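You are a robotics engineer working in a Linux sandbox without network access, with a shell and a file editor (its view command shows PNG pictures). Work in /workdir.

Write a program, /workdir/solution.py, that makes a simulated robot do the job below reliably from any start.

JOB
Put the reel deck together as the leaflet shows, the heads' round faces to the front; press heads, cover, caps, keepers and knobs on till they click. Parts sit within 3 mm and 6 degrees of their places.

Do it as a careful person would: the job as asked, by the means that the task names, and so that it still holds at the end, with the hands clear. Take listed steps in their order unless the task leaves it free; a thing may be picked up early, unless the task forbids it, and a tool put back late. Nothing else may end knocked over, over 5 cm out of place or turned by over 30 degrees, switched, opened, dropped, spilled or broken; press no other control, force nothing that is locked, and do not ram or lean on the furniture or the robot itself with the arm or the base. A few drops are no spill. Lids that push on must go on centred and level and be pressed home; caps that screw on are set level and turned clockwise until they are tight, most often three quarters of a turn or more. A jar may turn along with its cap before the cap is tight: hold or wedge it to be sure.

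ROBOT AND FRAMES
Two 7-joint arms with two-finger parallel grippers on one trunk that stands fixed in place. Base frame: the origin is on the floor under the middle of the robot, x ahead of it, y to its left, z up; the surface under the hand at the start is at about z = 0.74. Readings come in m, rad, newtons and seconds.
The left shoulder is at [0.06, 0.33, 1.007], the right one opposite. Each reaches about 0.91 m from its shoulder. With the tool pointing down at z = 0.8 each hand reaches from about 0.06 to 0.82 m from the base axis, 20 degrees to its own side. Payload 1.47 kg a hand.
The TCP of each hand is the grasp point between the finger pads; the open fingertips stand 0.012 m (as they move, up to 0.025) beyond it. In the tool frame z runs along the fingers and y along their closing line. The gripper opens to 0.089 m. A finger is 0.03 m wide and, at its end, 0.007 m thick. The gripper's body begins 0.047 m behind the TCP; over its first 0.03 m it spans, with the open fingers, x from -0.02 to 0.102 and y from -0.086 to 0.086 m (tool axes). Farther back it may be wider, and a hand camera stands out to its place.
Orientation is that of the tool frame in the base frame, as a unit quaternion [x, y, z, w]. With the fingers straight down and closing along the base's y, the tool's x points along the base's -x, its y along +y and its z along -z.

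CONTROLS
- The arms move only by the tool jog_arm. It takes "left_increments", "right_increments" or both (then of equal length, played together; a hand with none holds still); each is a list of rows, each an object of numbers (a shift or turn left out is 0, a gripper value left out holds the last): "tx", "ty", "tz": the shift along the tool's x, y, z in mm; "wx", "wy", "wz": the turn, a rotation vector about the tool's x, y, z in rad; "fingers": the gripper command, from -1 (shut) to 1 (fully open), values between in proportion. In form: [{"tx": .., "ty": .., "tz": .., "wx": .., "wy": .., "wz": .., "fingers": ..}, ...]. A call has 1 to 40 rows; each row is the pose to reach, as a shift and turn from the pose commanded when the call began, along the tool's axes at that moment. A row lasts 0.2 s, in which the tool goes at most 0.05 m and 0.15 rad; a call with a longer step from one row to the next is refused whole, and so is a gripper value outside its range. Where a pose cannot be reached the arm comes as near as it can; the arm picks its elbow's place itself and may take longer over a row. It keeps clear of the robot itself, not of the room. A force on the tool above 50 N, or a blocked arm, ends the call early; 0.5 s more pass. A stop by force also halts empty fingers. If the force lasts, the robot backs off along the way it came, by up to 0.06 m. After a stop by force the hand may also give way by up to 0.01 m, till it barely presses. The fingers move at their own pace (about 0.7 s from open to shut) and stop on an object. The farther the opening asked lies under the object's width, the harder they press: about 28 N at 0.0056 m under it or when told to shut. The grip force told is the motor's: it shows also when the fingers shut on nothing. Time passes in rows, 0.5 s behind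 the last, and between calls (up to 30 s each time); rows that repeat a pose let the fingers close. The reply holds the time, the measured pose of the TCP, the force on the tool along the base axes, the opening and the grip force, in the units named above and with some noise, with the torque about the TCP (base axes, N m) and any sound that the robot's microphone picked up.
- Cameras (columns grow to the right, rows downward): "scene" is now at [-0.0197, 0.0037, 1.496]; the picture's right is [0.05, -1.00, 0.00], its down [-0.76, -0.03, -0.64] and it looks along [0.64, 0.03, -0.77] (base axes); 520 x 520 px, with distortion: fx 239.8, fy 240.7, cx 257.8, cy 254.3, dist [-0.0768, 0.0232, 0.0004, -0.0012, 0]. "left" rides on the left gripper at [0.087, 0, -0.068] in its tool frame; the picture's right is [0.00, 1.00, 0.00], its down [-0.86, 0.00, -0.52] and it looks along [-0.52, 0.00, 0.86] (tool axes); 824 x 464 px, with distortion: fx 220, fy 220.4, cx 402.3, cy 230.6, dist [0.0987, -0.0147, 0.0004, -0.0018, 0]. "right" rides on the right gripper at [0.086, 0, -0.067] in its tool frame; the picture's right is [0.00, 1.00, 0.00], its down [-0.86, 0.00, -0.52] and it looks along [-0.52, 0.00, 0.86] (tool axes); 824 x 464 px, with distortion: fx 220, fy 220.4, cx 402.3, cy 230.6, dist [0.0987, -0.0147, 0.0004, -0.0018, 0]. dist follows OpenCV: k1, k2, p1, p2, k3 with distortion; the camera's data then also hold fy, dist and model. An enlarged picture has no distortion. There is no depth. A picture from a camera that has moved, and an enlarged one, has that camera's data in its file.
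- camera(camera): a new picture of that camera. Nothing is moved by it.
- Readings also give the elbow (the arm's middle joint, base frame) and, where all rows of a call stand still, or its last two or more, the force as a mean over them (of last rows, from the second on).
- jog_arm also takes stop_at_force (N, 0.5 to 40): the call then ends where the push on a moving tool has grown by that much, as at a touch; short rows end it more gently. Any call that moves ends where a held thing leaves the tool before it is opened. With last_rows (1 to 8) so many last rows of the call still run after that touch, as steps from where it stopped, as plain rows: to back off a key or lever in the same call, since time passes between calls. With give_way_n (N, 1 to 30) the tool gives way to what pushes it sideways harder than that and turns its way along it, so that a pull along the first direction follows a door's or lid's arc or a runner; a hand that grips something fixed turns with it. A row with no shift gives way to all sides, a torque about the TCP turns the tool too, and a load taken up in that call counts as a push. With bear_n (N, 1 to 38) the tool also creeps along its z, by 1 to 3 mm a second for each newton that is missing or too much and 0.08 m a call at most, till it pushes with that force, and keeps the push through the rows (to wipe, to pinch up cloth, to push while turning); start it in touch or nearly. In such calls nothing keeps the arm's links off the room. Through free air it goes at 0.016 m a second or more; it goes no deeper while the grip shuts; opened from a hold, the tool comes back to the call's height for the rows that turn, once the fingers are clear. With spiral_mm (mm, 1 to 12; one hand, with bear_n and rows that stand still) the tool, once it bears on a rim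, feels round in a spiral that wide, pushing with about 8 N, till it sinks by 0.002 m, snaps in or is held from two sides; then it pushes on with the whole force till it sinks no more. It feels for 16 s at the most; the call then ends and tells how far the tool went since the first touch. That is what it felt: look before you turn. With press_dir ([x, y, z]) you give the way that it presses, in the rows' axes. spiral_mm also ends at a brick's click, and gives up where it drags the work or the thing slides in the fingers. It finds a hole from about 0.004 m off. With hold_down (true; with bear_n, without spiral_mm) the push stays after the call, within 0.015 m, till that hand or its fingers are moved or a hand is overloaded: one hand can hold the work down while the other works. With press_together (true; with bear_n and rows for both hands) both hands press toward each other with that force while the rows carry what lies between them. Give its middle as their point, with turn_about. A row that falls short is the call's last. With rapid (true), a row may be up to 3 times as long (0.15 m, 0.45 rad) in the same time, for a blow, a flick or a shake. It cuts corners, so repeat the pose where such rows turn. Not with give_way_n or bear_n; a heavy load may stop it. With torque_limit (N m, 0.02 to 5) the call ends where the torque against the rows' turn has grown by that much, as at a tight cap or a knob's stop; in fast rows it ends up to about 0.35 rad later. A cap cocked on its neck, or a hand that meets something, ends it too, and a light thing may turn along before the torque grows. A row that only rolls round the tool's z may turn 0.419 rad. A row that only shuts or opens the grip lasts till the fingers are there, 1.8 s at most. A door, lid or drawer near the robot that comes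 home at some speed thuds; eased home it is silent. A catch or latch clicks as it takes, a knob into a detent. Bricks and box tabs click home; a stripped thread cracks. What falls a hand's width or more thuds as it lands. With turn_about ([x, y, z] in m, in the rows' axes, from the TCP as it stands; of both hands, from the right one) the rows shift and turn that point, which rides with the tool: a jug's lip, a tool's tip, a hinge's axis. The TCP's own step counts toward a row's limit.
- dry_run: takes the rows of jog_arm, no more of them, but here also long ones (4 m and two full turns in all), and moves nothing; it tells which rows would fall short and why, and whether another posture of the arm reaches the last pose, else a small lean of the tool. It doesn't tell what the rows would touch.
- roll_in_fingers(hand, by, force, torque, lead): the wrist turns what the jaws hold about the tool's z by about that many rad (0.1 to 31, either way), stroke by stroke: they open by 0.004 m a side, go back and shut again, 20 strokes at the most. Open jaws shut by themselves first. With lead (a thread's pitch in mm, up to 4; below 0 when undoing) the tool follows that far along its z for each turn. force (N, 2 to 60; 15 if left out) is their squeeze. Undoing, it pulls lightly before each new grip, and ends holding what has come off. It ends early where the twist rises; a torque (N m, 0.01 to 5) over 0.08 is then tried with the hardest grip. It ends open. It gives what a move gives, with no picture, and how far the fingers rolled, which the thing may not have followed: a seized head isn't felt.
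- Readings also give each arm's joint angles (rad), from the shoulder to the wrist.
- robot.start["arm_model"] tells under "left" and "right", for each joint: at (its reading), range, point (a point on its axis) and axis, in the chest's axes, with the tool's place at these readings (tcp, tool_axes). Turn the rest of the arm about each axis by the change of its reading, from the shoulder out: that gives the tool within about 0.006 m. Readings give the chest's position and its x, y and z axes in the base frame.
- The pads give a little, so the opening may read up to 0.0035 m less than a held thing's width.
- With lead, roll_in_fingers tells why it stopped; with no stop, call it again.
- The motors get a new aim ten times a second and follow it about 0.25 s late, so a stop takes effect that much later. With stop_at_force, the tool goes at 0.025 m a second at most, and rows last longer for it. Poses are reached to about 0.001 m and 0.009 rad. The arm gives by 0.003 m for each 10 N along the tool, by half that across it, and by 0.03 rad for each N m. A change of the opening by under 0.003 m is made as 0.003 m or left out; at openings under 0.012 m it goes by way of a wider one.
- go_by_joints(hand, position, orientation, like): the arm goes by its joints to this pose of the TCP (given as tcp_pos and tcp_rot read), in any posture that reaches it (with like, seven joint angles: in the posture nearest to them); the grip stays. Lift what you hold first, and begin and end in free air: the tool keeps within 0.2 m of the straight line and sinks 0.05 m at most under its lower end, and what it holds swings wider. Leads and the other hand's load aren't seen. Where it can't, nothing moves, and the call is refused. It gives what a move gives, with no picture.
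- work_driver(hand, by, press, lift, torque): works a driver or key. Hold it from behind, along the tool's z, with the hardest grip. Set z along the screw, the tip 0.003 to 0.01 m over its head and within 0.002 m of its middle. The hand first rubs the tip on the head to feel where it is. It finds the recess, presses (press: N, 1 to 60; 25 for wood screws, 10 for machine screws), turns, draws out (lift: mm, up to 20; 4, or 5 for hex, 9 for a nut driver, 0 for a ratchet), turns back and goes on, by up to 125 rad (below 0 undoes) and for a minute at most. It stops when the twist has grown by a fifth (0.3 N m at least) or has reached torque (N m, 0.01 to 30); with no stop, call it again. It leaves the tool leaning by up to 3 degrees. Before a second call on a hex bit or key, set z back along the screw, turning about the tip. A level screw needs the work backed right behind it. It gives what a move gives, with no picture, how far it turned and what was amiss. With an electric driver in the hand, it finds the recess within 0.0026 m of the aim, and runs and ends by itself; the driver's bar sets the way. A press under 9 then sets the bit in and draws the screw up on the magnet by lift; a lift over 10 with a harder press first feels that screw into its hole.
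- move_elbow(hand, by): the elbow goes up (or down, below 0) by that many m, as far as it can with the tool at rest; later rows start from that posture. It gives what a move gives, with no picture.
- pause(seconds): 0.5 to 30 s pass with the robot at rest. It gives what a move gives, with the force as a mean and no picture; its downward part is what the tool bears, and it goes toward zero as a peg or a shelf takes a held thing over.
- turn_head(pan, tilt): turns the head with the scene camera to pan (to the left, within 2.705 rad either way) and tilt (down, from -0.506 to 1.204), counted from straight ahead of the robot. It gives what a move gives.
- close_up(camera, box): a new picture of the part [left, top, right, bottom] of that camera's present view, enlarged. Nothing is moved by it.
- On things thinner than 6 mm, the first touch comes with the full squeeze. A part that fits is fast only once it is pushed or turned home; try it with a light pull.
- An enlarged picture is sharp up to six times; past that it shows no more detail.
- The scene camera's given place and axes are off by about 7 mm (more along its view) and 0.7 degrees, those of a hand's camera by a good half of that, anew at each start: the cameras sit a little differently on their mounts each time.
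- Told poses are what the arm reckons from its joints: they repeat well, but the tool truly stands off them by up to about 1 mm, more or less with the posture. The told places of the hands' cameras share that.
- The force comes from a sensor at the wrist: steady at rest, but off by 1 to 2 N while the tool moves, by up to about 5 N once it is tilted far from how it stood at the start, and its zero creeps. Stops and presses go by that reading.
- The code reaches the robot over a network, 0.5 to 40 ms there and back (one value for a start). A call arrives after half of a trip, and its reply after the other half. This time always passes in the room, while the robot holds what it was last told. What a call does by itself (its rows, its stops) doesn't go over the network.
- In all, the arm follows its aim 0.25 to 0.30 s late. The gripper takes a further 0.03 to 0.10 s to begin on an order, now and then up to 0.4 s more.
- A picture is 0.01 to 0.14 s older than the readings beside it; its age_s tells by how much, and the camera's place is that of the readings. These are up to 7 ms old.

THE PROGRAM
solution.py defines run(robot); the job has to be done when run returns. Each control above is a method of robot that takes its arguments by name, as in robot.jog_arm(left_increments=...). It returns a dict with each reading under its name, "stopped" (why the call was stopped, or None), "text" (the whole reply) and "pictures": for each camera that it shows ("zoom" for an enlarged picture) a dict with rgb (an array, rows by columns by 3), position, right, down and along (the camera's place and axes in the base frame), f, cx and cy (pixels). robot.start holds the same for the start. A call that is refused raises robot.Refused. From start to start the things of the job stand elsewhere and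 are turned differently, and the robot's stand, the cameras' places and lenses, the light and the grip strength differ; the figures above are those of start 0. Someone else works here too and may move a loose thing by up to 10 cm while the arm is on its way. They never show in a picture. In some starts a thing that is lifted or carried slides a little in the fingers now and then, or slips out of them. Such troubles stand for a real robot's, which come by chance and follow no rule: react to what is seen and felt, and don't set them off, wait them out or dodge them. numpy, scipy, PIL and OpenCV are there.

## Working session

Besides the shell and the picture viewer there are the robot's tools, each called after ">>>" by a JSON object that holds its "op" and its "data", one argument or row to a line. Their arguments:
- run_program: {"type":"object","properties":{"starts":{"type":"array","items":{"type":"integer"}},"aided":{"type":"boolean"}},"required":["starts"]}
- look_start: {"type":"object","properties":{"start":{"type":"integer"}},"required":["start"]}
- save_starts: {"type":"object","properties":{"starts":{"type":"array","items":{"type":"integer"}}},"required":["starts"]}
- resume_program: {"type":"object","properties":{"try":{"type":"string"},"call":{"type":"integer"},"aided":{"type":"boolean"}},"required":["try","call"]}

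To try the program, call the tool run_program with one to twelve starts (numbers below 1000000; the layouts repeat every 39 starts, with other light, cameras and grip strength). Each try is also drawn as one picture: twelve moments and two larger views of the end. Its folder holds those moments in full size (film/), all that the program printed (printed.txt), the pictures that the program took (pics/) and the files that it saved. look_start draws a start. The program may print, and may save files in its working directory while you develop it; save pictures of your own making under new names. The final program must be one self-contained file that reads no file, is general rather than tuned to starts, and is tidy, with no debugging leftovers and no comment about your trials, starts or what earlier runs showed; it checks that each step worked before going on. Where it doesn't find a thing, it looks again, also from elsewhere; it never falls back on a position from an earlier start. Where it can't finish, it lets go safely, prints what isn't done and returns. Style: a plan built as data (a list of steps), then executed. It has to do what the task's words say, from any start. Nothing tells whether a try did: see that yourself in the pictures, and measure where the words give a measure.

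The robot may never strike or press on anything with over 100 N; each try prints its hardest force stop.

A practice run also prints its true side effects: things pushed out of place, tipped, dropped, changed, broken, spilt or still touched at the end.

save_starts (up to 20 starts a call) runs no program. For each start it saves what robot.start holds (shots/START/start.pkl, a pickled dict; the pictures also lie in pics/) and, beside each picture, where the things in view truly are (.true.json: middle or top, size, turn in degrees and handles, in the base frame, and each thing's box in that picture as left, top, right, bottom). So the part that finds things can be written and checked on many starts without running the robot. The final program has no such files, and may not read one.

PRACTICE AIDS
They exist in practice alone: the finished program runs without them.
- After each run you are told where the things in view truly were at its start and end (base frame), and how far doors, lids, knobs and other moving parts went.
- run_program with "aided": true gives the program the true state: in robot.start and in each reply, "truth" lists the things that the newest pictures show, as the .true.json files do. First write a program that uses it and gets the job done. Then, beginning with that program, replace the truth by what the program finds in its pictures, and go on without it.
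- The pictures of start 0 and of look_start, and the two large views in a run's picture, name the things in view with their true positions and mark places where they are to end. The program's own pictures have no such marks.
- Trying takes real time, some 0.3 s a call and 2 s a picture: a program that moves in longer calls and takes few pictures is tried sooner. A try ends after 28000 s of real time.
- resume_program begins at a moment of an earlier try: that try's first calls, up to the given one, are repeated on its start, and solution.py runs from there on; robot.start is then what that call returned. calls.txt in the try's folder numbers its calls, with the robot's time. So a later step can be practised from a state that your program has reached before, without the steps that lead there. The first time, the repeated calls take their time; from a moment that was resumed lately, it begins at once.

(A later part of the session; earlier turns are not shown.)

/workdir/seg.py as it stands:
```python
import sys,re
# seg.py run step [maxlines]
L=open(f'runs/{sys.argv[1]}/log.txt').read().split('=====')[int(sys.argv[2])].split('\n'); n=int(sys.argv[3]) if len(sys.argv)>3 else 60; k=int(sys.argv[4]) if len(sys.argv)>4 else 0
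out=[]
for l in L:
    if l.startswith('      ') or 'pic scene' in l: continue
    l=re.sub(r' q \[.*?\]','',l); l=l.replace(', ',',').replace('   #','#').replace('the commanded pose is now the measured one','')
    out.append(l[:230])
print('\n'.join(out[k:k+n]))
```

```bash
cd /workdir; for s in 4 23; do echo "## $s"; python seg.py 015_start$s 1 400 | grep -E "^(load|seat|plan|SET|study|hover|set down|guess|at grasp)|heard" | cut -c1-170 | head -48; done
```

```text
## 4
guesses 0.85/86 0.85/89 0.84/88 0.79/89 0.75/89 0.74/87
study 0.81 88.25 [587.17,-286.9,757.66] [9.04,2.39,-0.56] [0.81,0.67,0.67] TRUE[-1.2,-1.1,0.3] t90
plan right (564,-291,779 y11 t49) -> (443,106,776 y119 t-39) hold [21.06,0.0,36.87] lift 0.00 cost 5.20 False
hover 0.86 88.71 [-0.35,-0.14,0.15] [0.0,0.0,-0.25]
at grasp [-0.4,-0.3,0.04]
set down [0.13,-0.08,-0.62]
guesses 0.85/87 0.84/87 0.82/92 0.76/93 0.73/86 0.72/87
study 0.81 88.46 [453.39,93.56,748.81] [-1.15,5.12,-4.5] [0.81,0.64,0.64] TRUE[-1.4,-0.6,0.2] t90
plan right (444,108,771 y119 t-30) -> (434,77,771 y30 t59) hold [-22.94,0.0,31.24] lift 0.00 cost 4.73 False
hover 0.79 88.88 [-0.11,-0.07,-0.1] [0.0,-0.0,0.34]
at grasp [0.23,-0.13,0.16]
set down [-0.04,-0.22,0.2]
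guesses 0.79/89 0.73/90 0.70/84 0.66/86 0.58/91 0.49/89
study 0.76 87.93 [476.35,101.51,748.58] [21.84,13.21,-5.7] [0.76,0.62,0.62] TRUE[-1.3,-1.5,0.4] t90
plan right (466,95,773 y29 t10) -> (465,88,773 y180 t10) hold [-24.18,-0.0,2.57] lift 0.00 cost 8.86 False
hover 0.49 88.31 [-0.05,-0.03,-0.25] [-0.0,-0.0,0.48]
guesses 0.80/85 0.79/93 0.71/92 0.70/85 0.70/87 0.69/87
study 0.74 88.24 [476.46,101.46,749.12] [0.11,-0.05,0.12] [0.74,0.62,0.62] TRUE[-1.5,-1.5,-0.1] t90
plan right (466,95,773 y30 t10) -> (465,88,773 y180 t10) hold [-24.18,-0.0,2.57] lift 0.00 cost 8.86 False
hover 0.51 87.25 [0.11,0.06,-0.11] [-0.0,0.0,-0.12]
at grasp [-0.08,0.21,0.12]
set down [0.51,-0.16,0.2]
guesses 0.82/86 0.82/86 0.76/87 0.73/85 0.72/88 0.72/88
study 0.80 88.82 [458.28,89.29,748.48] [3.26,1.04,-0.72] [0.8,0.63,0.63] TRUE[-1.3,-1.3,0.5] t90
plan right (441,89,771 y-179 t-29) -> (434,77,771 y30 t59) hold [-22.94,0.0,31.24] lift 0.00 cost 4.86 False
hover 0.79 89.67 [-0.02,0.17,-0.16] [-0.0,-0.0,0.25]
at grasp [0.28,-0.26,-0.34]
set down [0.11,-0.03,-0.57]
guesses 0.93/1 0.93/2 0.81/1 0.79/0 0.74/1 0.74/1
study 0.93 1.08 [455.52,89.11,754.81] [0.88,0.69,1.36] [0.93,0.0,0.04] TRUE[-1.5,-1.1,-0.8] t0
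plan right (455,89,776 y-60 t0) -> (563,149,831 y-95 t0) hold [0.0,-0.0,35.49] lift 0.00 cost 0.75 True
hover 0.56 0.47 [-0.09,-0.01,-0.18] [-0.0,0.0,0.07]
guesses 0.93/2 0.93/1 0.76/0 0.74/0 0.74/0 0.69/1
study 0.93 2.97 [455.0,88.68,754.54] [-0.52,-0.43,-0.27] [0.93,0.0,0.02] TRUE[-1.0,-0.7,-0.5] t0
plan right (454,88,776 y-60 t0) -> (563,149,831 y-95 t0) hold [0.0,-0.0,35.49] lift 0.00 cost 0.75 True
hover 0.49 0.39 [0.3,0.39,-0.54] [-0.0,0.0,-0.17]
guesses 0.93/2 0.92/1 0.78/1 0.77/0 0.76/1 0.68/0
study 0.93 3.03 [454.85,88.76,754.24] [-0.15,0.07,-0.3] [0.93,0.0,0.01] TRUE[-0.8,-0.8,-0.2] t0
plan right (454,88,775 y-60 t0) -> (563,149,831 y-95 t0) hold [0.0,-0.0,35.49] lift 0.00 cost 0.75 True
hover 0.45 0.65 [0.29,0.44,0.47] [-0.0,-0.0,-1.21]
guesses 0.93/2 0.93/1 0.76/1 0.76/0 0.71/1 0.68/1
study 0.93 2.91 [454.78,88.76,754.44] [-0.07,0.0,0.2] [0.93,0.0,0.02] TRUE[-0.8,-0.8,-0.4] t0
SETBACK the erase head is not seen clearly
guesses 0.91/0 0.81/0 0.77/0 0.75/0 0.68/0 0.66/0
study 0.93 1.36 [454.85,89.18,754.87] [9.24,11.63,0.87] [0.93,0.0,0.05] TRUE[-0.8,-1.2,-0.9] t0
plan right (454,89,776 y-59 t0) -> (563,149,831 y-95 t0) hold [0.0,-0.0,35.49] lift 0.00 cost 2.55 True
hover 0.53 1.48 [0.48,-0.13,0.21] [0.0,-0.0,-0.28]
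guesses 0.93/1 0.93/0 0.76/0 0.74/0 0.73/1 0.71/1
## 23
guesses 0.88/86 0.88/86 0.87/86 0.87/86 0.87/86 0.77/86
study 0.82 88.23 [578.85,-470.94,757.84] [-0.81,0.2,-0.51] [0.82,0.66,0.66] TRUE[1.1,0.9,0.2] t90
plan right (594,-481,783 y-35 t-29) -> (452,-103,772 y0 t59) hold [25.54,-0.0,32.74] lift 0.00 cost 4.49 False
hover 0.78 89.75 [-0.24,0.07,-0.11] [0.0,-0.0,-0.37]
at grasp [-0.13,0.12,-0.04]
#57 134.2 jog r  [593.6,-481.8,941.3] F [-0.2,-0.1,0.5] w0.0 heard: thud | stopped in row 5 (right hand): the held thing left the tool; 
SETBACK stopped in row 5 (right hand): the held thing left the tool; 
guesses 0.67/90 0.67/90 0.65/89 0.65/91 0.64/89 0.64/89
study 0.58 90.37 [587.25,-497.06,758.98] [1.72,0.8,1.41] [0.58,0.44,0.44] TRUE[0.8,0.1,-1.0] t90
plan right (588,-513,779 y-86 t-40) -> (460,-93,770 y-30 t50) hold [-0.0,-20.56,30.03] lift 0.00 cost 7.43 False
hover 0.52 90.58 [0.01,0.05,-0.1] [-0.0,0.0,-0.19]
at grasp [0.22,0.02,-0.06]
SETBACK the erase head is not properly between the fingers
guesses 0.68/90 0.67/90 0.66/92 0.66/91 0.65/88 0.65/90
study 0.58 90.99 [588.52,-496.75,758.97] [1.56,1.17,1.81] [0.58,0.43,0.43] TRUE[0.5,-0.2,-1.0] t90
plan right (589,-515,776 y93 t60) -> (478,-197,773 y119 t-29) hold [-0.0,-17.92,33.04] lift 0.00 cost 9.81 False
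hover 0.55 90.34 [-1.15,-0.19,0.46] [5.58,-89.83,0.29]
plan right (588,-515,779 y93 t60) -> (487,-234,772 y-90 t-29) hold [-21.27,0.0,32.84] lift 0.00 cost 9.10 False
hover 0.57 88.58 [0.2,-0.2,1.08] [0.0,-0.0,0.52]
at grasp [0.42,-0.17,0.23]
SETBACK the erase head is not properly between the fingers
guesses 0.67/88 0.67/90 0.67/91 0.66/90 0.65/91 0.62/90
study 0.59 90.10 [588.85,-496.79,759.4] [1.72,0.48,3.17] [0.59,0.44,0.44] TRUE[1.1,-0.2,-1.4] t90
plan right (590,-515,776 y94 t60) -> (478,-228,773 y-120 t-29) hold [-0.0,-17.92,33.04] lift 0.00 cost 9.81 False
hover 0.59 88.86 [-1.07,-0.24,0.82] [6.17,-89.79,-0.44]
plan right (589,-518,777 y93 t60) -> (487,-232,775 y-90 t-29) hold [-19.42,0.0,35.64] lift 0.00 cost 11.34 False
hover 0.57 88.89 [0.03,-0.04,1.6] [0.0,-0.0,1.3]
at grasp [0.02,0.22,-0.12]
SETBACK the erase head is not properly between the fingers
guesses 0.68/90 0.68/90 0.68/90 0.66/90 0.66/90 0.66/90
study 0.59 89.82 [588.34,-496.84,759.13] [-0.24,1.05,1.27] [0.59,0.44,0.44] TRUE[1.7,0.8,-1.1] t90
plan right (589,-513,779 y-85 t-40) -> (476,-194,770 y-59 t50) hold [-21.71,0.0,31.0] lift 0.00 cost 11.32 False
hover 0.52 91.72 [0.04,0.16,-0.15] [-0.0,-0.0,0.18]
at grasp [0.18,-0.08,-0.01]
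SETBACK the erase head is not properly between the fingers
guesses 0.68/90 0.67/90 0.65/90 0.65/90 0.63/91 0.63/90
study 0.57 93.31 [588.12,-496.01,758.08] [0.08,0.92,-0.05] [0.57,0.42,0.42] TRUE[1.9,0.0,-0.1] t90
plan right (589,-512,780 y-83 t-29) -> (468,-202,770 y-30 t59) hold [0.0,21.64,30.49] lift 0.00 cost 10.56 False
hover 0.00 90.17 [0.17,-0.38,0.53] [-8.81,89.57,-0.95]
guesses 0.32/91 0.32/89 0.29/90 0.28/90 0.27/90 0.26/88
SETBACK the erase head is not where it was seen
guesses 0.81/88 0.81/88 0.81/88 0.80/89 0.80/86 0.79/87
study 0.79 88.46 [502.16,-463.7,756.96] [-0.49,0.96,-0.89] [0.79,0.64,0.64] TRUE[0.8,0.7,1.0] t90
plan right (513,-481,783 y-30 t-37) -> (487,-239,774 y90 t50) hold [26.31,-0.0,34.86] lift 0.00 cost 13.24 False
hover 0.87 90.39 [-0.03,-0.06,-0.0] [1.64,1.12,0.2]
at grasp [0.3,0.28,-0.08]
set down [-0.18,-0.28,-0.1]
```

```bash
cd /workdir; python pp.py 015_start4 1 guesses,study,hover 0.45 0,1,2,3,4,5,6,7,8,9,10,11,16,17,18,19
```

```text
0 054_zoom.png; 1 058_zoom.png; 2 065_zoom.png; 3 087_zoom.png; 4 091_zoom.png; 5 095_zoom.png; 6 111_zoom.png; 7 115_zoom.png; 8 119_zoom.png; 9 122_zoom.png; 10 126_zoom.png; 11 130_zoom.png; 16 169_zoom.png; 17 175_zoom.png; 18 178_zoom.png; 19 178_zoom.png; 
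```

View /workdir/v/a.png

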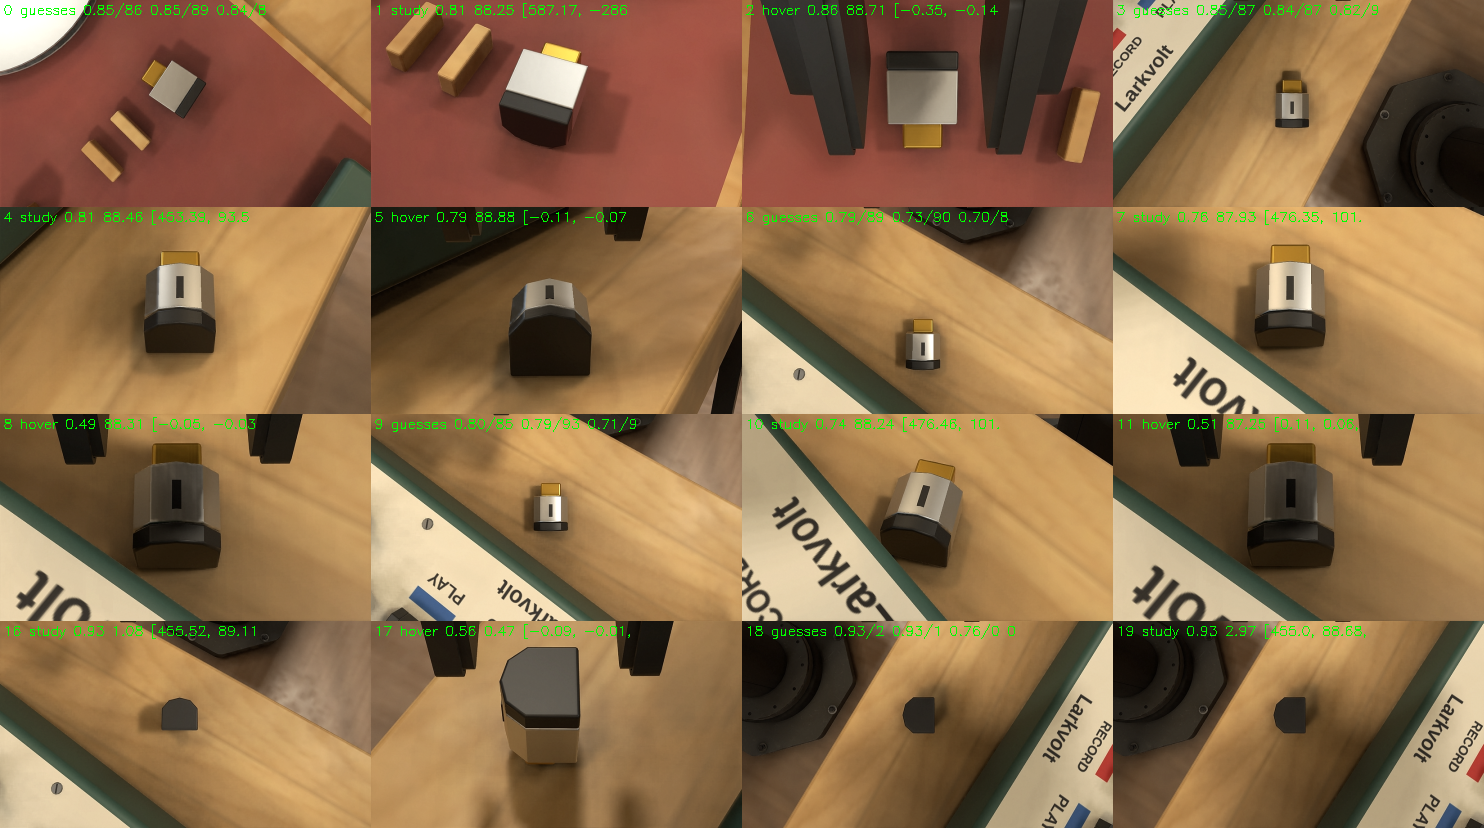

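```bash
cd /workdir; python dig.py runs/013_start0 runs/013_start2 runs/013_start3 | cut -c1-260; cat dev/e7.py | head -60; cat build.sh
```

```text
## runs/013_start0
 S
erase hea: Pr[t-29>t59]stop ref Pr[t0>t0] L0.75 f7.74 SPIRAL <snap> f1.64 f1.64 pr0.30/0.51
record he: Pr[t-27>t59]stop Pr[t-28>t59]stop !!there is no way to take the record head to its place!! S Pr[t-28>t59]stop !!there is no way to take the record head to its place!! S !!there is no way to take the record head to its place!! S !!there is no way to 
play head: Pr[t0>t0] L0.79 f5.8 SPIRAL f3.4 f3.4 <snap> pr-0.88/0.56
head cove: Pr[t0>t0] L0.88 f-0.3 f-0.3 pr0.93/0.76 PUSH <snap> pr-0.33/0.73
pinch rol: Pl[t0>t0] L0.70 f-0.16 f-0.16 pr0.04/0.69
guide rol: Pl[t0>t0] L0.63 f0.12 f0.12 pr-0.38/0.38
guide rol: Pl[t-34>t0] L0.62 f-0.04 f-0.04 pr0.32/0.47
roller ca: Pl[t0>t0] L0.57 f1.64 f1.64 <snap> pr0.31/0.66
roller ca: Pl[t0>t0] L0.55 f1.5 f1.5 <snap> pr0.13/0.42
roller ca: Pl[t0>t0] L0.43 f1.2 f1.2 <snap> pr0.53/0.52
reel plat: Pl[t0>t0] L0.76 f0.94 f0.94 pr0.16/0.50
reel plat: Pr[t0>t0] L0.86 f-0.67 f-0.67 pr-0.03/0.49
full reel: Pl[t0>t0] L0.76 f0.56 f0.56 pr0.04/0.71
empty ree: Pr[t0>t0] L0.81 f-0.39 f-0.39 pr-0.17/0.67
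reel keep: Pl[t0>t0] L0.75 f11.38 SPIRAL f1.78 f1.88 <snap> pr0.48/0.84
reel keep: Pr[t3>t0] L0.70 f1.15 f1.15 <snap> pr0.09/0.82
black kno: Pl[t0>t0] L0.73 f12.11 SPIRAL f1.81 f1.81 <snap> pr0.04/0.86
black kno: Pl[t0>t0] L0.68 f12.53 SPIRAL f8.93 f8.93 pr-1.73/0.31 !!the black knob is not on its seat!! !!the deck is not to be seen!! !!the deck is not to be seen!! !!the deck is not to be seen!! !!the deck is not to be seen!! !!the deck is not to be seen!! !
## runs/013_start2
 S
erase hea: Pr[t-31>t59]stop ref Pr[t0>t0] L0.75 f8.14 SPIRAL f4.74 f4.74 <snap> pr0.80/0.52
record he: Pr[t0>t0] L0.67 f8.52 SPIRAL f5.52 f5.52 L0.74 f9.52 SPIRAL f5.12 f4.02 <snap> pr0.50/0.50
play head: Pr[t0>t0] L0.83 f6.23 SPIRAL f3.33 f3.23 <snap> pr-0.24/0.52
head cove: Pr[t0>t0] L0.82 f0.55 f0.55 pr1.07/0.77 PUSH <snap> pr-0.21/0.79
pinch rol: Pl[t-9>t-9] L0.80 f-0.47 f-0.47 pr-0.72/0.80
guide rol: Pl[t0>t0] L0.72 f20.83 SPIRAL f-0.57 f-0.57 pr-0.68/0.38
guide rol: Pl[t20>t19] !!stopped in row 4 (left hand): the held thing left th!! S Pl[t19>t19] L0.34 f-0.14 f-0.14 pr-0.97/0.36
roller ca: Pl[t-20>t-19] L0.60 f0.8 f0.8 <snap> pr0.06/0.62
roller ca: Pl[t0>t0] L0.61 f0.14 f0.14 <snap> pr-0.01/0.45
roller ca: Pl[t19>t19] !!the roller cap is not where it was seen!! S Pl[t20>t19] L0.68 f0.51 f0.51 <snap> pr-0.57/0.48
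reel plat: Pl[t20>t19] L0.73 f0.14 f0.14 pr1.12/0.51
reel plat: Pr[t10>t9] L0.73 f1.26 f1.26 pr0.10/0.51
full reel: Pl[t19>t19] L0.76 f-0.04 f-0.04 pr0.83/0.65
empty ree: Pr[t10>t9] L0.74 f0.73 f0.73 pr-0.08/0.69
reel keep: Pr[t20>t19] L0.70 f2.07 f2.07 <snap> pr-0.39/0.78
reel keep: Pl[t30>t29] L0.85 f1.29 f1.29 <snap> pr-0.52/0.78
black kno: Pl[t0>t0] L0.77 f0.39 f0.39 <snap> pr-0.41/0.87
black kno: Pl[t59>t-19]stop Pr[t59>t-30] ref ref ref L0.69 f12.04 SPIRAL f6.94 f6.54 pr11.84/0.33 PUSH pr2.92/0.33 PUSH pr11.96/0.33 PUSH pr10.23/0.31 !!the black knob is not on its seat!! S !!the black knob is not where it was seen!! S !!the black knob is not
## runs/013_start3
 S
erase hea: Pr[t-28>t59]stop Pr[t0>t0] L0.73 f7.64 SPIRAL f4.24 f4.24 <snap> pr0.69/0.52
record he: Pr[t0>t0] L0.63 f8.37 SPIRAL f4.07 f3.77 <snap> pr1.11/0.49
play head: Pr[t0>t0] L0.79 f6.01 SPIRAL f2.81 <snap> f0.61 pr1.35/0.51
head cove: Pr[t0>t0] L0.82 f9.96 SPIRAL f-1.04 f-1.04 pr0.83/0.84 PUSH <snap> pr-0.32/0.81
pinch rol: Pr[t1>t9] Pr[t0>t0] L0.76 f21.95 SPIRAL f-0.85 f-0.85 pr-0.05/0.74
guide rol: Pl[t0>t0] L0.60 f0.05 f0.05 pr-0.34/0.35
guide rol: Pl[t30>t29] L0.35 f23.35 SPIRAL f0.25 f0.25 pr6.99/0.27 PUSH pr6.63/0.28 PUSH pr6.97/0.29 PUSH pr7.16/0.28 PUSH !!the guide roller does not go home!! S !!the guide roller is not where it was seen!! S !!the guide roller is not where it was seen!! S !

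PLAN = [PLAN[k] for k in (2, 4, 5, 10, 14, 16)]
OUT = open('out.txt', 'w')
_insert = Fitter.insert
def insert(self, step):
    arm, entry = self.move.arm, step.entry - step.seat[2]
    spot = inv(self.bench.deck) @ self.move.end
    hand = lambda rise: self.hand_at(arm.deck @ spot, rise)
    self.travel(arm, hand(entry + 12))
    picture = self.see_load(around(apply(arm.deck, step.seat), 45)); self.see_seat(picture, arm, step.seat)
    ex = unit(hand(0)[:3, 0] * [1, 1, 0]); ey = np.cross(ex, UP); F = np.array([ex, ey, UP])
    print('==', step.part.name, arm.side, desc(hand(0)), file=OUT)
    def say(tag): print(tag, ' '.join('%.1f' % v for v in F @ (arm.pose - hand(entry))[:3, 3]), ' F', ' '.join('%.0f' % v for v in F @ arm.reading('force')), end=' | ', file=OUT, flush=True)
    for name, e in (('x', ex), ('y', ey)):
        for d in np.arange(-2.1, 2.2, 0.7):
            o = shift(*d * e)
            arm.jog(shift(z=entry + 3 - (arm.aim - hand(0))[2, 3]) @ arm.aim, o @ hand(entry + 3))
            arm.feel_to(o @ hand(entry - 3), 6); say('%s%.1f:' % (name, d))
        print(file=OUT)
    if step.part in (PINCH, GUIDE, KNOB, PLATTER):
        for o in (1.8 * ex, -1.8 * ex, 1.8 * ey, -1.8 * ey):
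            arm.jog(shift(z=entry + 3 - (arm.aim - hand(0))[2, 3]) @ arm.aim, shift(*o) @ hand(entry + 3))
            arm.feel_to(shift(*o) @ hand(entry - 3), 4); say('touch')
            arm.press(8, give_way_n=1.5); say('give')
            print(file=OUT)
    arm.jog(shift(z=entry + 3 - (arm.aim - hand(0))[2, 3]) @ arm.aim, hand(entry + 12))
    if step.part is KEEPER:
        self.set_down(self.move.start, 0.5); self.bench.done.append(step); raise Skip
    return _insert(self, step)
class Skip(Exception): pass
Fitter.insert = insert
Fitter.standing_proud = lambda *a: 0
_co = Fitter.carry_out
def co(self, step):
    with suppress(Skip): _co(self, step)
Fitter.carry_out = co
_sv = Bench.survey
ALL = [ERASE, RECORD, PLAY, COVER, PINCH, GUIDE, GUIDE, CAP, CAP, CAP, PLATTER, PLATTER, FULL, EMPTY, KEEPER, KEEPER, KNOB, KNOB]
Bench.survey = lambda self, p, c, w: _sv(self, p, c, ALL)
#!/bin/bash
cd /workdir
if [ "$1" = final ]; then cat src/[0-9]*.py | grep -v '#D$' > solution.py; else cat src/[0-9]*.py dev/dbg.py > solution.py; fi
python -m py_compile solution.py && wc -l solution.py
```

```bash
cd /workdir; cat src/10_shapes.py src/20_fit.py
```

```text
# ---------------------------------------------------------------- shapes

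class Shape:
    """Sample points on the edges and faces of a thing, and the convex pieces that it is made of."""
    SIDES = 18

    def __init__(self, *solids):
        edges, faces, pieces = ([item for solid in solids for item in solid[k]] for k in range(3))
        self.point, self.tangent, self.left, self.right, self.smooth = map(np.array, zip(*edges))
        self.spot, self.normal, self.paint = map(np.array, zip(*faces))
        self.planes = np.array([p + p[:1] * (self.SIDES + 2 - len(p)) for p in pieces])
        self.skin = np.r_[self.point, self.spot]
        self.solids = [np.array([edge[0] for edge in solid[0]]) for solid in solids]
        self.middle = (self.point.min(0) + self.point.max(0)) / 2
        self.radius = np.linalg.norm(self.point - self.middle, axis=1).max()

    def hides(self, points, eye, margin=-0.15):
        """Which points the shape hides from an eye."""
        hidden = np.linalg.norm(np.cross(unit(points - eye), self.middle - eye), axis=1) < self.radius + 2
        n, d = self.planes[..., :3], self.planes[..., 3] + margin
        gap = (d[..., None] - n @ points[hidden].T).astype(np.float32)
        rate = gap - (d - n @ eye)[..., None].astype(np.float32)
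        t = gap / np.where(np.abs(rate) < 1e-6, 1e-6, rate)
        enter = np.where(rate <= -1e-6, t, 0).max(1)
        leave = np.where(rate > -1e-6, t, 1).min(1)
        hidden[hidden] = (np.maximum(enter, 0) < np.minimum(leave, 1)).any(0)
        return hidden

    def seen_edges(self, eye):
        ray = unit(eye - self.point)
        a, b = (ray * self.left).sum(1), (ray * self.right).sum(1)
        index = np.flatnonzero(np.where(self.smooth, (a > 0) != (b > 0), np.maximum(a, b) > 0.03))
        return index[~self.hides(self.point[index], eye)]

    def seen_faces(self, eye):
        index = np.flatnonzero((unit(eye - self.spot) * self.normal).sum(1) > 0.25)
        return index[~self.hides(self.spot[index], eye)]


def spread(length, step):
    n = max(1, int(np.ceil(length / step)))
    return (np.arange(n) + 0.5) / n


def turned(profile, paints, at=(0, 0)):
    """A round solid. The profile (radius, z) runs from the bottom's middle round the outside to the top's."""
    edges, faces, pieces = [], [], []
    origin, profile = np.array([*at, 0.]), np.array(profile, float)
    paints = (paints.split() * len(profile))[:len(profile) - 1]

    def around(n, phase=0.):
        return [np.array([np.cos(a), np.sin(a), 0]) for a in (np.arange(n) + phase) * 2 * np.pi / n]

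    normals = unit(np.diff(profile, axis=0)[:, ::-1] * [1, -1])
    for i, (a, b, (out, up)) in enumerate(zip(profile, profile[1:], normals)):
        length = np.linalg.norm(b - a)
        if i and a[0] > 0:
            smooth = normals[i - 1] @ normals[i] > 0.85 and paints[i - 1] == paints[i]
            edges += [(origin + a[0] * e + a[1] * UP, np.cross(UP, e), normals[i - 1, 0] * e + normals[i - 1, 1] * UP,
                       out * e + up * UP, smooth) for e in around(int(np.clip(3 * a[0], 12, 72)))]
        if length > 1.6:
            for t in spread(length, max(3.5, a[0] / 5, b[0] / 5)):
                r, z = a + t * (b - a)
                faces += [(origin + r * e + z * UP, out * e + up * UP, paints[i])
                          for e in around(int(np.clip(1.6 * r, 6, 30)), t)]
        if b[1] > a[1]:
            pieces.append([[*(out * e + up * UP), (out * e + up * UP) @ origin + 0.985 * out * a[0] + up * a[1]]
                           for e in around(Shape.SIDES)] + [[0, 0, 1, b[1] + 0.1], [0, 0, -1, 0.1 - a[1]]])
        if b[1] > a[1] + 1.6:
            for t in spread(length, 2.5):
                r, z = a + t * (b - a)
                edges += [(origin + r * e + z * UP, out * UP - up * e, out * f + up * UP, out * g + up * UP, True)
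                          for e, f, g in zip(around(36), around(36, -0.5), around(36, 0.5))]
    return edges, faces, pieces


def prism(corners, low, high, paint, step=2.5):
    """A solid on a convex outline that runs anticlockwise; without height, a mark on a top."""
    edges, faces = [], []
    corners = np.c_[corners, np.zeros(len(corners))]
    sides = np.roll(corners, -1, 0) - corners
    outs = unit(np.cross(sides, UP))
    for i, (a, side, out) in enumerate(zip(corners, sides, outs)):
        length = np.linalg.norm(side)
        for t in spread(length, step):
            edges.append((a + t * side + high * UP, side / length, UP, out if high > low else UP, False))
            if high > low:
                edges.append((a + t * side + low * UP, side / length, -UP, out, False))
        if high > low:
            edges += [(a + (low + t * (high - low)) * UP, UP, outs[i - 1], out, outs[i - 1] @ out > 0.6)
                      for t in spread(high - low, step)]
            faces += [(a + s * side + (low + t * (high - low)) * UP, out, paint)
                      for s in spread(length, 1.5 * step) for t in spread(high - low, 1.5 * step)]
    first, size, reach = corners.min(0), np.ptp(corners, axis=0), (outs * corners).sum(1)
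    grid = [first + size * [s, t, 0] for s in spread(size[0], 1.5 * step) for t in spread(size[1], 1.5 * step)]
    for z, out in [(high, UP), (low, -UP)][:2 if high > low else 1]:
        faces += [(p + z * UP, out, paint) for p in grid if (outs @ p < reach - 0.5).all()]
    planes = np.c_[outs, reach].tolist() + [[0, 0, 1, high + 0.1], [0, 0, -1, 0.1 - low]]
    return edges, faces, [planes] if high > low else []


def oblong(length, width, at=(0, 0)):
    return np.array([(-1, -1), (1, -1), (1, 1), (-1, 1)]) * [length / 2, width / 2] + at


# ---------------------------------------------------------------- pictures and fitting

# Relative to the deck's plate: log(red / green), log(blue / green), their spreads, least and most brightness.
PAINTS = {
    'white': (0.03, 0.05, 0.15, 0.15, 0.48, 9), 'black': (0.08, 0, 0.4, 0.35, -9, 0.44),
    'metal': (0.02, 0.06, 0.18, 0.17, 0.36, 9), 'brass': (0.14, -0.65, 0.27, 0.42, 0.3, 9),
    'orange': (0.62, -0.68, 0.24, 0.38, 0.25, 9), 'red': (0.88, 0, 0.26, 0.25, 0.3, 9),
    'blue': (-0.35, 0.5, 0.3, 0.3, 0.15, 9), 'green': (-0.3, 0, 0.17, 0.2, 0.1, 0.75),
    'mat': (0.5, 0.02, 0.17, 0.14, 0.2, 9), 'wood': (0.17, -0.28, 0.13, 0.17, 0.35, 9),
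    'hub': (0.05, 0, 0.3, 0.35, -9, 0.62), 'any': (0, 0, 9, 9, -9, 9)}
TURNS = 8


class Picture:
    """A picture without distortion, the pose of its camera, and the colour that the deck's plate has in it."""

    def __init__(self, rgb, f, centre, pose, white=(200., 200., 200.)):
        self.rgb, self.f, self.centre, self.pose, self.white = rgb, f, np.array(centre), pose, np.float32(white)
        self.tone = cv2.GaussianBlur(np.log(rgb.astype(np.float32) + 16), (0, 0), 0.9)
        self.own, self.hidden_by, self.shrunk = [], [], {}

    def scale(self, point):
        """Pixels to the mm at a point."""
        return self.f / apply(inv(self.pose), point)[2]

    def coarse(self, point, grain):
        """The picture with pixels no finer than `grain` mm at a point."""
        k = min(1., 1.2 ** -round(np.log(grain * self.scale(point)) / np.log(1.2)))
        if k not in self.shrunk:
            rgb = cv2.resize(self.rgb, None, fx=k, fy=k, interpolation=cv2.INTER_AREA)
            self.shrunk[k] = Picture(rgb, k * self.f, k * (self.centre + 0.5) - 0.5, self.pose, self.white)
        self.shrunk[k].pose, self.shrunk[k].hidden_by = self.pose, self.hidden_by
        return self.shrunk[k]

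    @cached_property
    def layers(self):
        """Maps from 0 to 1: an edge is near (one for each way that it runs), then each paint shows."""
        gx, gy = (cv2.Sobel(self.tone, -1, *order) / 8 for order in ((1, 0), (0, 1)))
        slopes = [np.linalg.norm(gx * np.cos(a) + gy * np.sin(a), axis=2) for a in np.arange(TURNS) * np.pi / TURNS]
        layers = []
        for k, slope in enumerate(slopes):
            clear = np.maximum(slope - 1.2 * slopes[k - TURNS // 2] - 0.012, 0)
            layers.append(cv2.GaussianBlur(clear / (clear + 0.03), (0, 0), 0.7))
        colour = self.rgb.astype(np.float32) / self.white
        red, green, blue = np.log(colour + 0.04).transpose(2, 0, 1)
        light, glare = colour.max(2), self.rgb[..., 1] > 249
        for name, (a, b, da, db, dark, bright) in PAINTS.items():
            hue = np.exp(-0.5 * (((red - green - a) / da) ** 2 + ((blue - green - b) / db) ** 2) ** 2)
            layers.append(hue * np.clip(0.5 + 7 * np.minimum(light - dark, bright - light), 0, 1))
            layers[-1][glare] = 0.85 * (name in ('white', 'metal', 'brass'))
        return np.array(layers, np.float32)

    def paint(self, name):
        return self.layers[TURNS + list(PAINTS).index(name)]

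    def paints(self, names):
        return np.max([self.paint(name) for name in names], axis=0)

    @staticmethod
    def at(image, pixels):
        u, v = np.clip(np.rint(pixels), 0, np.array(image.shape[1::-1]) - 1).astype(int).T
        return image[v, u]

    def read(self, image, points):
        return self.at(image, self.project(points))

    def pixels(self, local):
        return local[..., :2] / np.maximum(local[..., 2:], 1) * self.f + self.centre

    def project(self, points):
        return self.pixels(apply(inv(self.pose), points))

    def on_level(self, pixels, z):
        ray = np.c_[(np.reshape(pixels, (-1, 2)) - self.centre) / self.f, np.ones(np.size(pixels) // 2)] @ self.pose[:3, :3].T
        return self.pose[:3, 3] + ray * ((z - self.pose[2, 3]) / ray[:, 2:])

    def shows(self, points, border=3):
        """Which points of the room lie in the picture and behind nothing that is known."""
        uv = self.project(points)
        seen = ((uv > border) & (uv < np.array(self.rgb.shape[1::-1]) - border)).all(1)
        for shape, pose in self.hidden_by:
            back = inv(pose)
            seen[seen] = ~shape.hides(apply(back, points[seen]), apply(back, self.pose[:3, 3]), 0.6)
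        return seen

    def behind(self, others, point, radius):
        """Notes which of the (shape, pose) pairs may hide something within a radius of a point."""
        ray = unit(point - self.pose[:3, 3])
        self.hidden_by = self.own + [
            (shape, pose) for shape, pose in others
            if np.linalg.norm(np.cross(ray, apply(pose, shape.middle) - point)) < shape.radius + radius]
        return self

    def outline(self, shape, pose):
        """The edge samples in view: their numbers, pixels and normals."""
        index = shape.seen_edges(apply(inv(pose), self.pose[:3, 3]))
        index = index[self.shows(apply(pose, shape.point[index]))]
        uv = self.project(apply(pose, shape.point[index]))
        along = self.project(apply(pose, shape.point[index] + 0.1 * shape.tangent[index])) - uv
        return index, uv, unit(along)[:, ::-1] * [1, -1]

    def nearest_edges(self, uv, normal, reach):
        """How far along its normal each sample finds a clear edge, and how clear that is (0 to 1)."""
        steps = np.arange(-np.ceil(reach) - 2, np.ceil(reach) + 3)
        line = uv[:, None] + steps[:, None] * normal[:, None]
        side = normal[:, None, ::-1] * [1, -1]
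        rows = [cv2.remap(self.tone, (line + k * side).astype(np.float32), None, cv2.INTER_LINEAR,
                          borderMode=cv2.BORDER_REPLICATE) for k in (-1.5, 0, 1.5)]
        profile = sum(rows) / 3
        slope = np.linalg.norm(profile[:, 2:] - profile[:, :-2], axis=2) / 2
        skew = np.linalg.norm(rows[2] - rows[0], axis=2)[:, 2:-2] / 3
        a, b, c = slope[:, :-2], slope[:, 1:-1], slope[:, 2:]
        offset = steps[2:-2] + (a - c) / np.minimum(2 * (a - 2 * b + c), -1e-6)
        clear = np.where((b >= a) & (b > c), np.maximum(b - 1.5 * skew - 0.012, 0), 0)
        clear /= clear + 0.04
        best = np.arange(len(uv)), (clear * np.exp(-(offset / reach) ** 2)).argmax(1)
        return np.clip(offset[best], -reach - 1, reach + 1), clear[best]

    def match(self, shape, pose, offsets=np.zeros((1, 3)), samples=70):
        """How well (0 to 1) edges and paints agree with a shape at a pose, for each offset of that pose."""
        edges, _, normal = self.outline(shape, pose)
        faces = shape.seen_faces(apply(inv(pose), self.pose[:3, 3]))
        faces = faces[self.shows(apply(pose, shape.spot[faces]))]
        if len(edges) < 10 or len(faces) < 5:
            return np.zeros(len(offsets))
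        ways = np.rint(np.arctan2(normal[:, 1], normal[:, 0]) * TURNS / np.pi).astype(int) % TURNS
        ray, out = unit(pose[:3, 3] - self.pose[:3, 3]), shape.normal[faces] @ pose[:3, :3].T
        mirrors_ground = (shape.paint[faces] == 'metal') & (ray[2] - 2 * (out @ ray) * out[:, 2] < 0)
        paints = TURNS + np.array([list(PAINTS).index(p) for p in np.where(mirrors_ground, 'any', shape.paint[faces])])
        back, score = inv(self.pose), 1
        offsets = (offsets @ back[:3, :3].T).astype(np.float32)
        for points, layer, power in ((shape.point[edges], ways, 0), (shape.spot[faces], paints, -0.5)):
            keep = np.linspace(0, len(points) - 1, min(samples, len(points))).astype(int)
            local, layer = apply(back @ pose, points[keep]).astype(np.float32), layer[keep]
            uv = np.clip(self.pixels(local + offsets[:, None]) + 0.5, 0, np.array(self.rgb.shape[1::-1]) - 1).astype(int)
            weight = np.bincount(layer)[layer] ** float(power) * np.where(layer == len(self.layers) - 1, 1e-6, 1)
            score = score * (self.layers[layer, uv[..., 1], uv[..., 0]] @ weight / weight.sum())
        return np.sqrt(score)


def search(picture, shape, poses, offsets, keep=1):
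    """The best of all poses at all offsets, as (score, pose)."""
    scores = np.array([picture.match(shape, pose, offsets) for pose in poses])
    return [(scores[k].max(), shift(*offsets[scores[k].argmax()]) @ poses[k]) for k in np.argsort(-scores.max(1))[:keep]]


def grid(reach, step):
    """Level offsets within a reach."""
    x, y = np.meshgrid(*[np.arange(-(reach // step), reach // step + 1) * step] * 2)
    return np.c_[x.ravel(), y.ravel(), 0 * x.ravel()][np.hypot(x, y).ravel() <= reach]


def fit(scene, sigma, reaches):
    """The parameters that lay the shapes' edges on the pictures' edges, and the share of edges found.

    scene(x) lists (picture, camera pose, shape, pose); sigma is the expected size of each parameter."""
    sigma = np.array(sigma, float)
    x, support = np.zeros(len(sigma)), 0.
    for reach in reaches:
        matches, weight = [], []
        for picture, camera, shape, pose in scene(x):
            picture.pose = camera
            index, uv, normal = picture.outline(shape, pose)
            scale = picture.f / np.linalg.norm(pose[:3, 3] - camera[:3, 3])
            offset, clear = picture.nearest_edges(uv, normal, max(1.5, reach * scale)) if len(uv) else ([], [])
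            matches.append((index, uv + np.reshape(offset, (-1, 1)) * normal, normal / scale))
            weight.append(clear)
        weight = np.concatenate(weight)
        if len(weight) < 12:
            return x, 0.

        def misses(x):
            return np.concatenate([
                ((picture.pixels(apply(inv(camera) @ pose, shape.point[index])) - goal) * normal).sum(1)
                for (picture, camera, shape, pose), (index, goal, normal) in zip(scene(x), matches)])

        miss = misses(x)
        J = np.array([(misses(x + 0.01 * e) - miss) / 0.01 for e in np.eye(len(x))]).T
        step = np.zeros(len(x))
        for width in (0.7 * reach, 0.4 * reach, 0.3 * reach, 0.3 * reach):
            w = weight / (1 + ((miss + J @ step) / width) ** 2) ** 2 / (3 * width) ** 2
            step = -np.linalg.solve(J.T @ (w[:, None] * J) + np.diag(sigma ** -2), J.T @ (w * miss) + x / sigma ** 2)
        x = x + step
        support = np.mean(weight * np.exp(-((miss + J @ step) / reach) ** 2))
    for picture, camera, _, _ in scene(x):
        picture.pose = camera
    return x, support


def fit_pose(pictures, shape, pose, reaches=(1.5, 1, 0.6, 0.4, 0.4), sigma=(8, 8, 8, 20, 20, 20)):
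    x, support = fit(lambda x: [(p, p.pose, shape, moved(pose, x)) for p in pictures], sigma, reaches)
    return moved(pose, x), support
```

```bash
cd /workdir; cat off.py | head -70; cat t13.py; cat t15.py; cat ed.py
```

```text
import glob,pickle,json,sys
exec(''.join(open(f).read() for f in sorted(glob.glob('/workdir/src/[0-9]*.py'))))
np.set_printoptions(precision=2,suppress=True,linewidth=170)
def told(p):
    T=np.eye(4); T[:3,:3]=Rotation.from_matrix(np.c_[p['right'],p['down'],p['along']]).as_matrix(); T[:3,3]=np.array(p['position'])*1000; return T
def corr(x): return shift(*x[:3])@turn(*x[3:6])
def pic(p,x=np.zeros(6)):
    q=Picture(np.ascontiguousarray(p['rgb']),p['f'],(p['cx'],p['cy']),told(p)@corr(x)); q.told=told(p); q.raw=p; return q
def loadj(d):
    out=[]
    for f in sorted(glob.glob(d+'/pics/*_zoom.json')):
        p=json.load(open(f)); p['rgb']=cv2.imread(f[:-4]+'png')[:,:,::-1]; out.append(p)
    return out
def draw(p,items,s=1,gain=1.3,col=(0,255,0),crop=None):
    im=cv2.resize(np.clip(p.rgb*gain,0,255).astype(np.uint8),None,fx=s,fy=s,interpolation=cv2.INTER_CUBIC if s>=1 else cv2.INTER_AREA)
    for sh,T in items:
        i,uv,n=p.outline(sh,T)
        for u in (uv+.5)*s-.5: cv2.circle(im,tuple(np.round(u*8).astype(int)),7,col,-1,cv2.LINE_AA,3)
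    if crop is not None:
        c,w,h=crop; u=(p.project(c)*s); im=cv2.getRectSubPix(im,(w,h),(float(round(u[0]))+.5*(w%2==0),float(round(u[1]))+.5*(h%2==0)))
    return im[::-1,::-1]
def sheet(ims,cols,name='v/a.png'):
    h=max(i.shape[0] for i in ims); w=max(i.shape[1] for i in ims); M=np.zeros((h*((len(ims)+cols-1)//cols),w*cols,3),np.uint8)
    for k,i in enumerate(ims): M[k//cols*h:k//cols*h+i.shape[0],k%cols*w:k%cols*w+i.shape[1]]=i
    cv2.imwrite(name,M[:,:,::-1])
def dimfit(build,d,free,groups,reaches,gsig,vsig=(.3,.3,.3,.12,.12,.12),dsig=3.):
    """groups: list of [pose, pictures]; refines dims, group poses and per-view camera offsets"""
    d=dict(d); views=[(gi,p) for gi,(T,ps) in enumerate(groups) for p in ps]
    base=[p.pose.copy() for _,p in views]; T0=[g[0] for g in groups]
    nd,ng,nv=len(free),len(groups),len(views); d0=np.array([d[k] for k in free],float)+1e-3
    x=np.zeros(nd+6*ng+6*nv); sig=np.r_[[dsig]*nd,np.tile(gsig,ng),np.tile(vsig,nv)]
    for reach in reaches:
        for k,v in zip(free,d0+x[:nd]): d[k]=v
        S=build(d); dP=[]
        for k in free:
            for e in (1e-4,-1e-4):
                S2=build(dict(d,**{k:d[k]+e}))
                if len(S2.point)==len(S.point): break
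            dP.append((S2.point-S.point)/e)
        Js,Ms,Ws=[],[],[]
        for vi,(gi,p) in enumerate(views):
            a,b=nd+6*gi,nd+6*ng+6*vi
            T=moved(T0[gi],x[a:a+6]); p.pose=moved(base[vi],x[b:b+6]); groups[gi][0]=T
            i,uv,n=p.outline(S,T)
            if len(i)<5: continue
            sc=p.f/np.linalg.norm(apply(T,S.point[i]).mean(0)-p.pose[:3,3])
            off,cl=p.nearest_edges(uv,n,max(1.5,reach*sc)); goal=uv+off[:,None]*n
            f=lambda P,T,C:((p.pixels(apply(inv(C)@T,P))-goal)*n).sum(1)/sc
            m=f(S.point[i],T,p.pose); J=np.zeros((len(i),len(x)),np.float32)
            for k in range(nd): J[:,k]=(f(S.point[i]+.01*dP[k][i],T,p.pose)-m)/.01
            for k,e in enumerate(np.eye(6)*.01):
                J[:,a+k]=(f(S.point[i],moved(T,e),p.pose)-m)/.01; J[:,b+k]=(f(S.point[i],T,moved(p.pose,e))-m)/.01
            Js.append(J);Ms.append(m);Ws.append(cl)
        J,m,cl=np.concatenate(Js).astype(float),np.concatenate(Ms),np.concatenate(Ws); st=np.zeros(len(x))
        for wd in (.7*reach,.4*reach,.3*reach):
            w=cl/(1+((m+J@st)/wd)**2)**2/(3*wd)**2
            st=-np.linalg.solve(J.T@(w[:,None]*J)+np.diag(sig**-2.),J.T@(w*m)+x/sig**2)
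        x=x+st
    print('support',np.mean(cl*np.exp(-((m+J@st)/reach)**2)).round(3),{k:round(float(d[k]),2) for k in free})
    return d,x[nd+6*ng:].reshape(-1,6)
STARTS=[1,2,4,5,9,12,13,15,17,20,22,23]
def data(s):
    D=pickle.load(open(f'/workdir/runs/010_start{s}/data.pkl','rb')); V=[]
    for v in D['views']:
        p=Picture(cv2.imdecode(v['png'],1),v['f'],v['centre'],v['told'].copy()); p.__dict__.update({k:v[k] for k in v if k not in('png','centre')})
        if v['hand'] is not None: p.own=[(fingers(v['width']),v['hand'])]; p.hidden_by=list(p.own)
        V.append(p)
    return V,D['things']
def caldata(s):
    V,th=data(s); C=pickle.load(open('/workdir/cal10.pkl','rb'))[s]
exec(open('off.py').read())
import time
def desc(T): return '(%d,%d,%d y%d t%d)'%(*T[:3,3],heading(T[:,0]),np.degrees(np.arcsin(T[2,0])))
C=pickle.load(open('cal10.pkl','rb'))
for s in map(int,sys.argv[1:]):
    B=bench(s,C[s]['left'][1]); rig=Rig(FakeRobot(s)); line=[]; t00=time.time()
    for f in B.loose:
        if f.tilt<6 or f.tilt>174: f.pose=placed(swing(f.pose[:3,2],UP*np.sign(f.pose[2,2]))@f.pose,f.pose[:3,3])
    for st in PLAN:
        seat=apply(B.deck,st.seat); f=min((f for f in B.loose if f.part is st.part),key=lambda f:np.linalg.norm(f.middle-seat))
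        for k in range(4):
            t0=time.time(); m=Planner(B,rig.arms,f).best(st)
            if m is None: print(s,st.part.name,'NONE',f.tilt,f.middle); break
            txt='%s %s tilt %d: %s %s -> %s lift %.1f cost %.1f %.1fs'%(s,st.part.name,f.tilt,m.arm.side,desc(m.start@m.hold),desc(m.end@m.hold),m.lift,m.cost,time.time()-t0)
            if not m.mounts or k or m.cost>4.5 or len(sys.argv)==2: print(txt,'' if m.mounts else 'STOP lean %d'%angle(m.end[:3,2],UP))
            else: line.append('%.1f'%m.cost)
            if m.mounts: break
            ax=m.end[:3,2]; r=UP if ax[2]>.7 else unit(ax*[1,1,0]); mid=Thing(f.part,m.end).middle
            f.pose=set_on(f.part,swing(ax,r)@m.end,np.r_[mid[:2],B.floor(mid)])
        B.loose.remove(f); B.done.append(st)
    print(s,'costs',' '.join(line),'%.0fs'%(time.time()-t00))
exec(open('off.py').read())
C=pickle.load(open('cal10.pkl','rb'))
def show(B,f,name='v/a.png',R=70):
    z=B.relief(but=f).z; c=B.ground.cells(f.middle); n=int(R/1.5)
    a=z[c[0]-n:c[0]+n,c[1]-n:c[1]+n]; im=cv2.applyColorMap(np.uint8(np.clip((a-740)*6,0,255)),cv2.COLORMAP_JET); im=cv2.resize(im,None,fx=6,fy=6,interpolation=0)
    for p in apply(f.pose,f.part.shape.point): u=((p[:2]-B.ground.CORNER)/1.5+.5-c+n)*6; cv2.circle(im,(int(u[1]),int(u[0])),1,(255,255,255),-1)
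    return im[::-1,::-1,::-1]
def load(f):
    deck,g,r,mid,leaf,nd,L,i=pickle.load(open(f,'rb')); B=Bench(deck); B.ground.z=cv2.imdecode(g,0)+np.float32(700); B.rails.z=cv2.imdecode(r,0)+np.float32(700); B.middle,B.leaflet,B.done=mid,leaf,PLAN[:nd]
    B.loose=[Thing(BY[n],T,s) for n,T,s in L]; return B,B.loose[i]
if __name__=='__main__':
    B=bench(20,C[20]['left'][1]); f=[t for t in B.loose if t.part is ERASE][0]; print(f.pose); sheet([show(B,f)],1)
def sub(f,a,b):
    f=F[f]; s=open(f).read(); assert s.count(a)==1,(f,a,s.count(a)); open(f,'w').write(s.replace(a,b))
def cut(f,a,b,new):
    f=F[f]; s=open(f).read(); assert s.count(a)==1,(f,a,s.count(a)); i=s.index(a); j=s.index(b,i); open(f,'w').write(s[:i]+new+s[j:])
import glob
F={int(p.split('/')[-1][:2]):p for p in glob.glob('/workdir/src/[0-9]*.py')}
```

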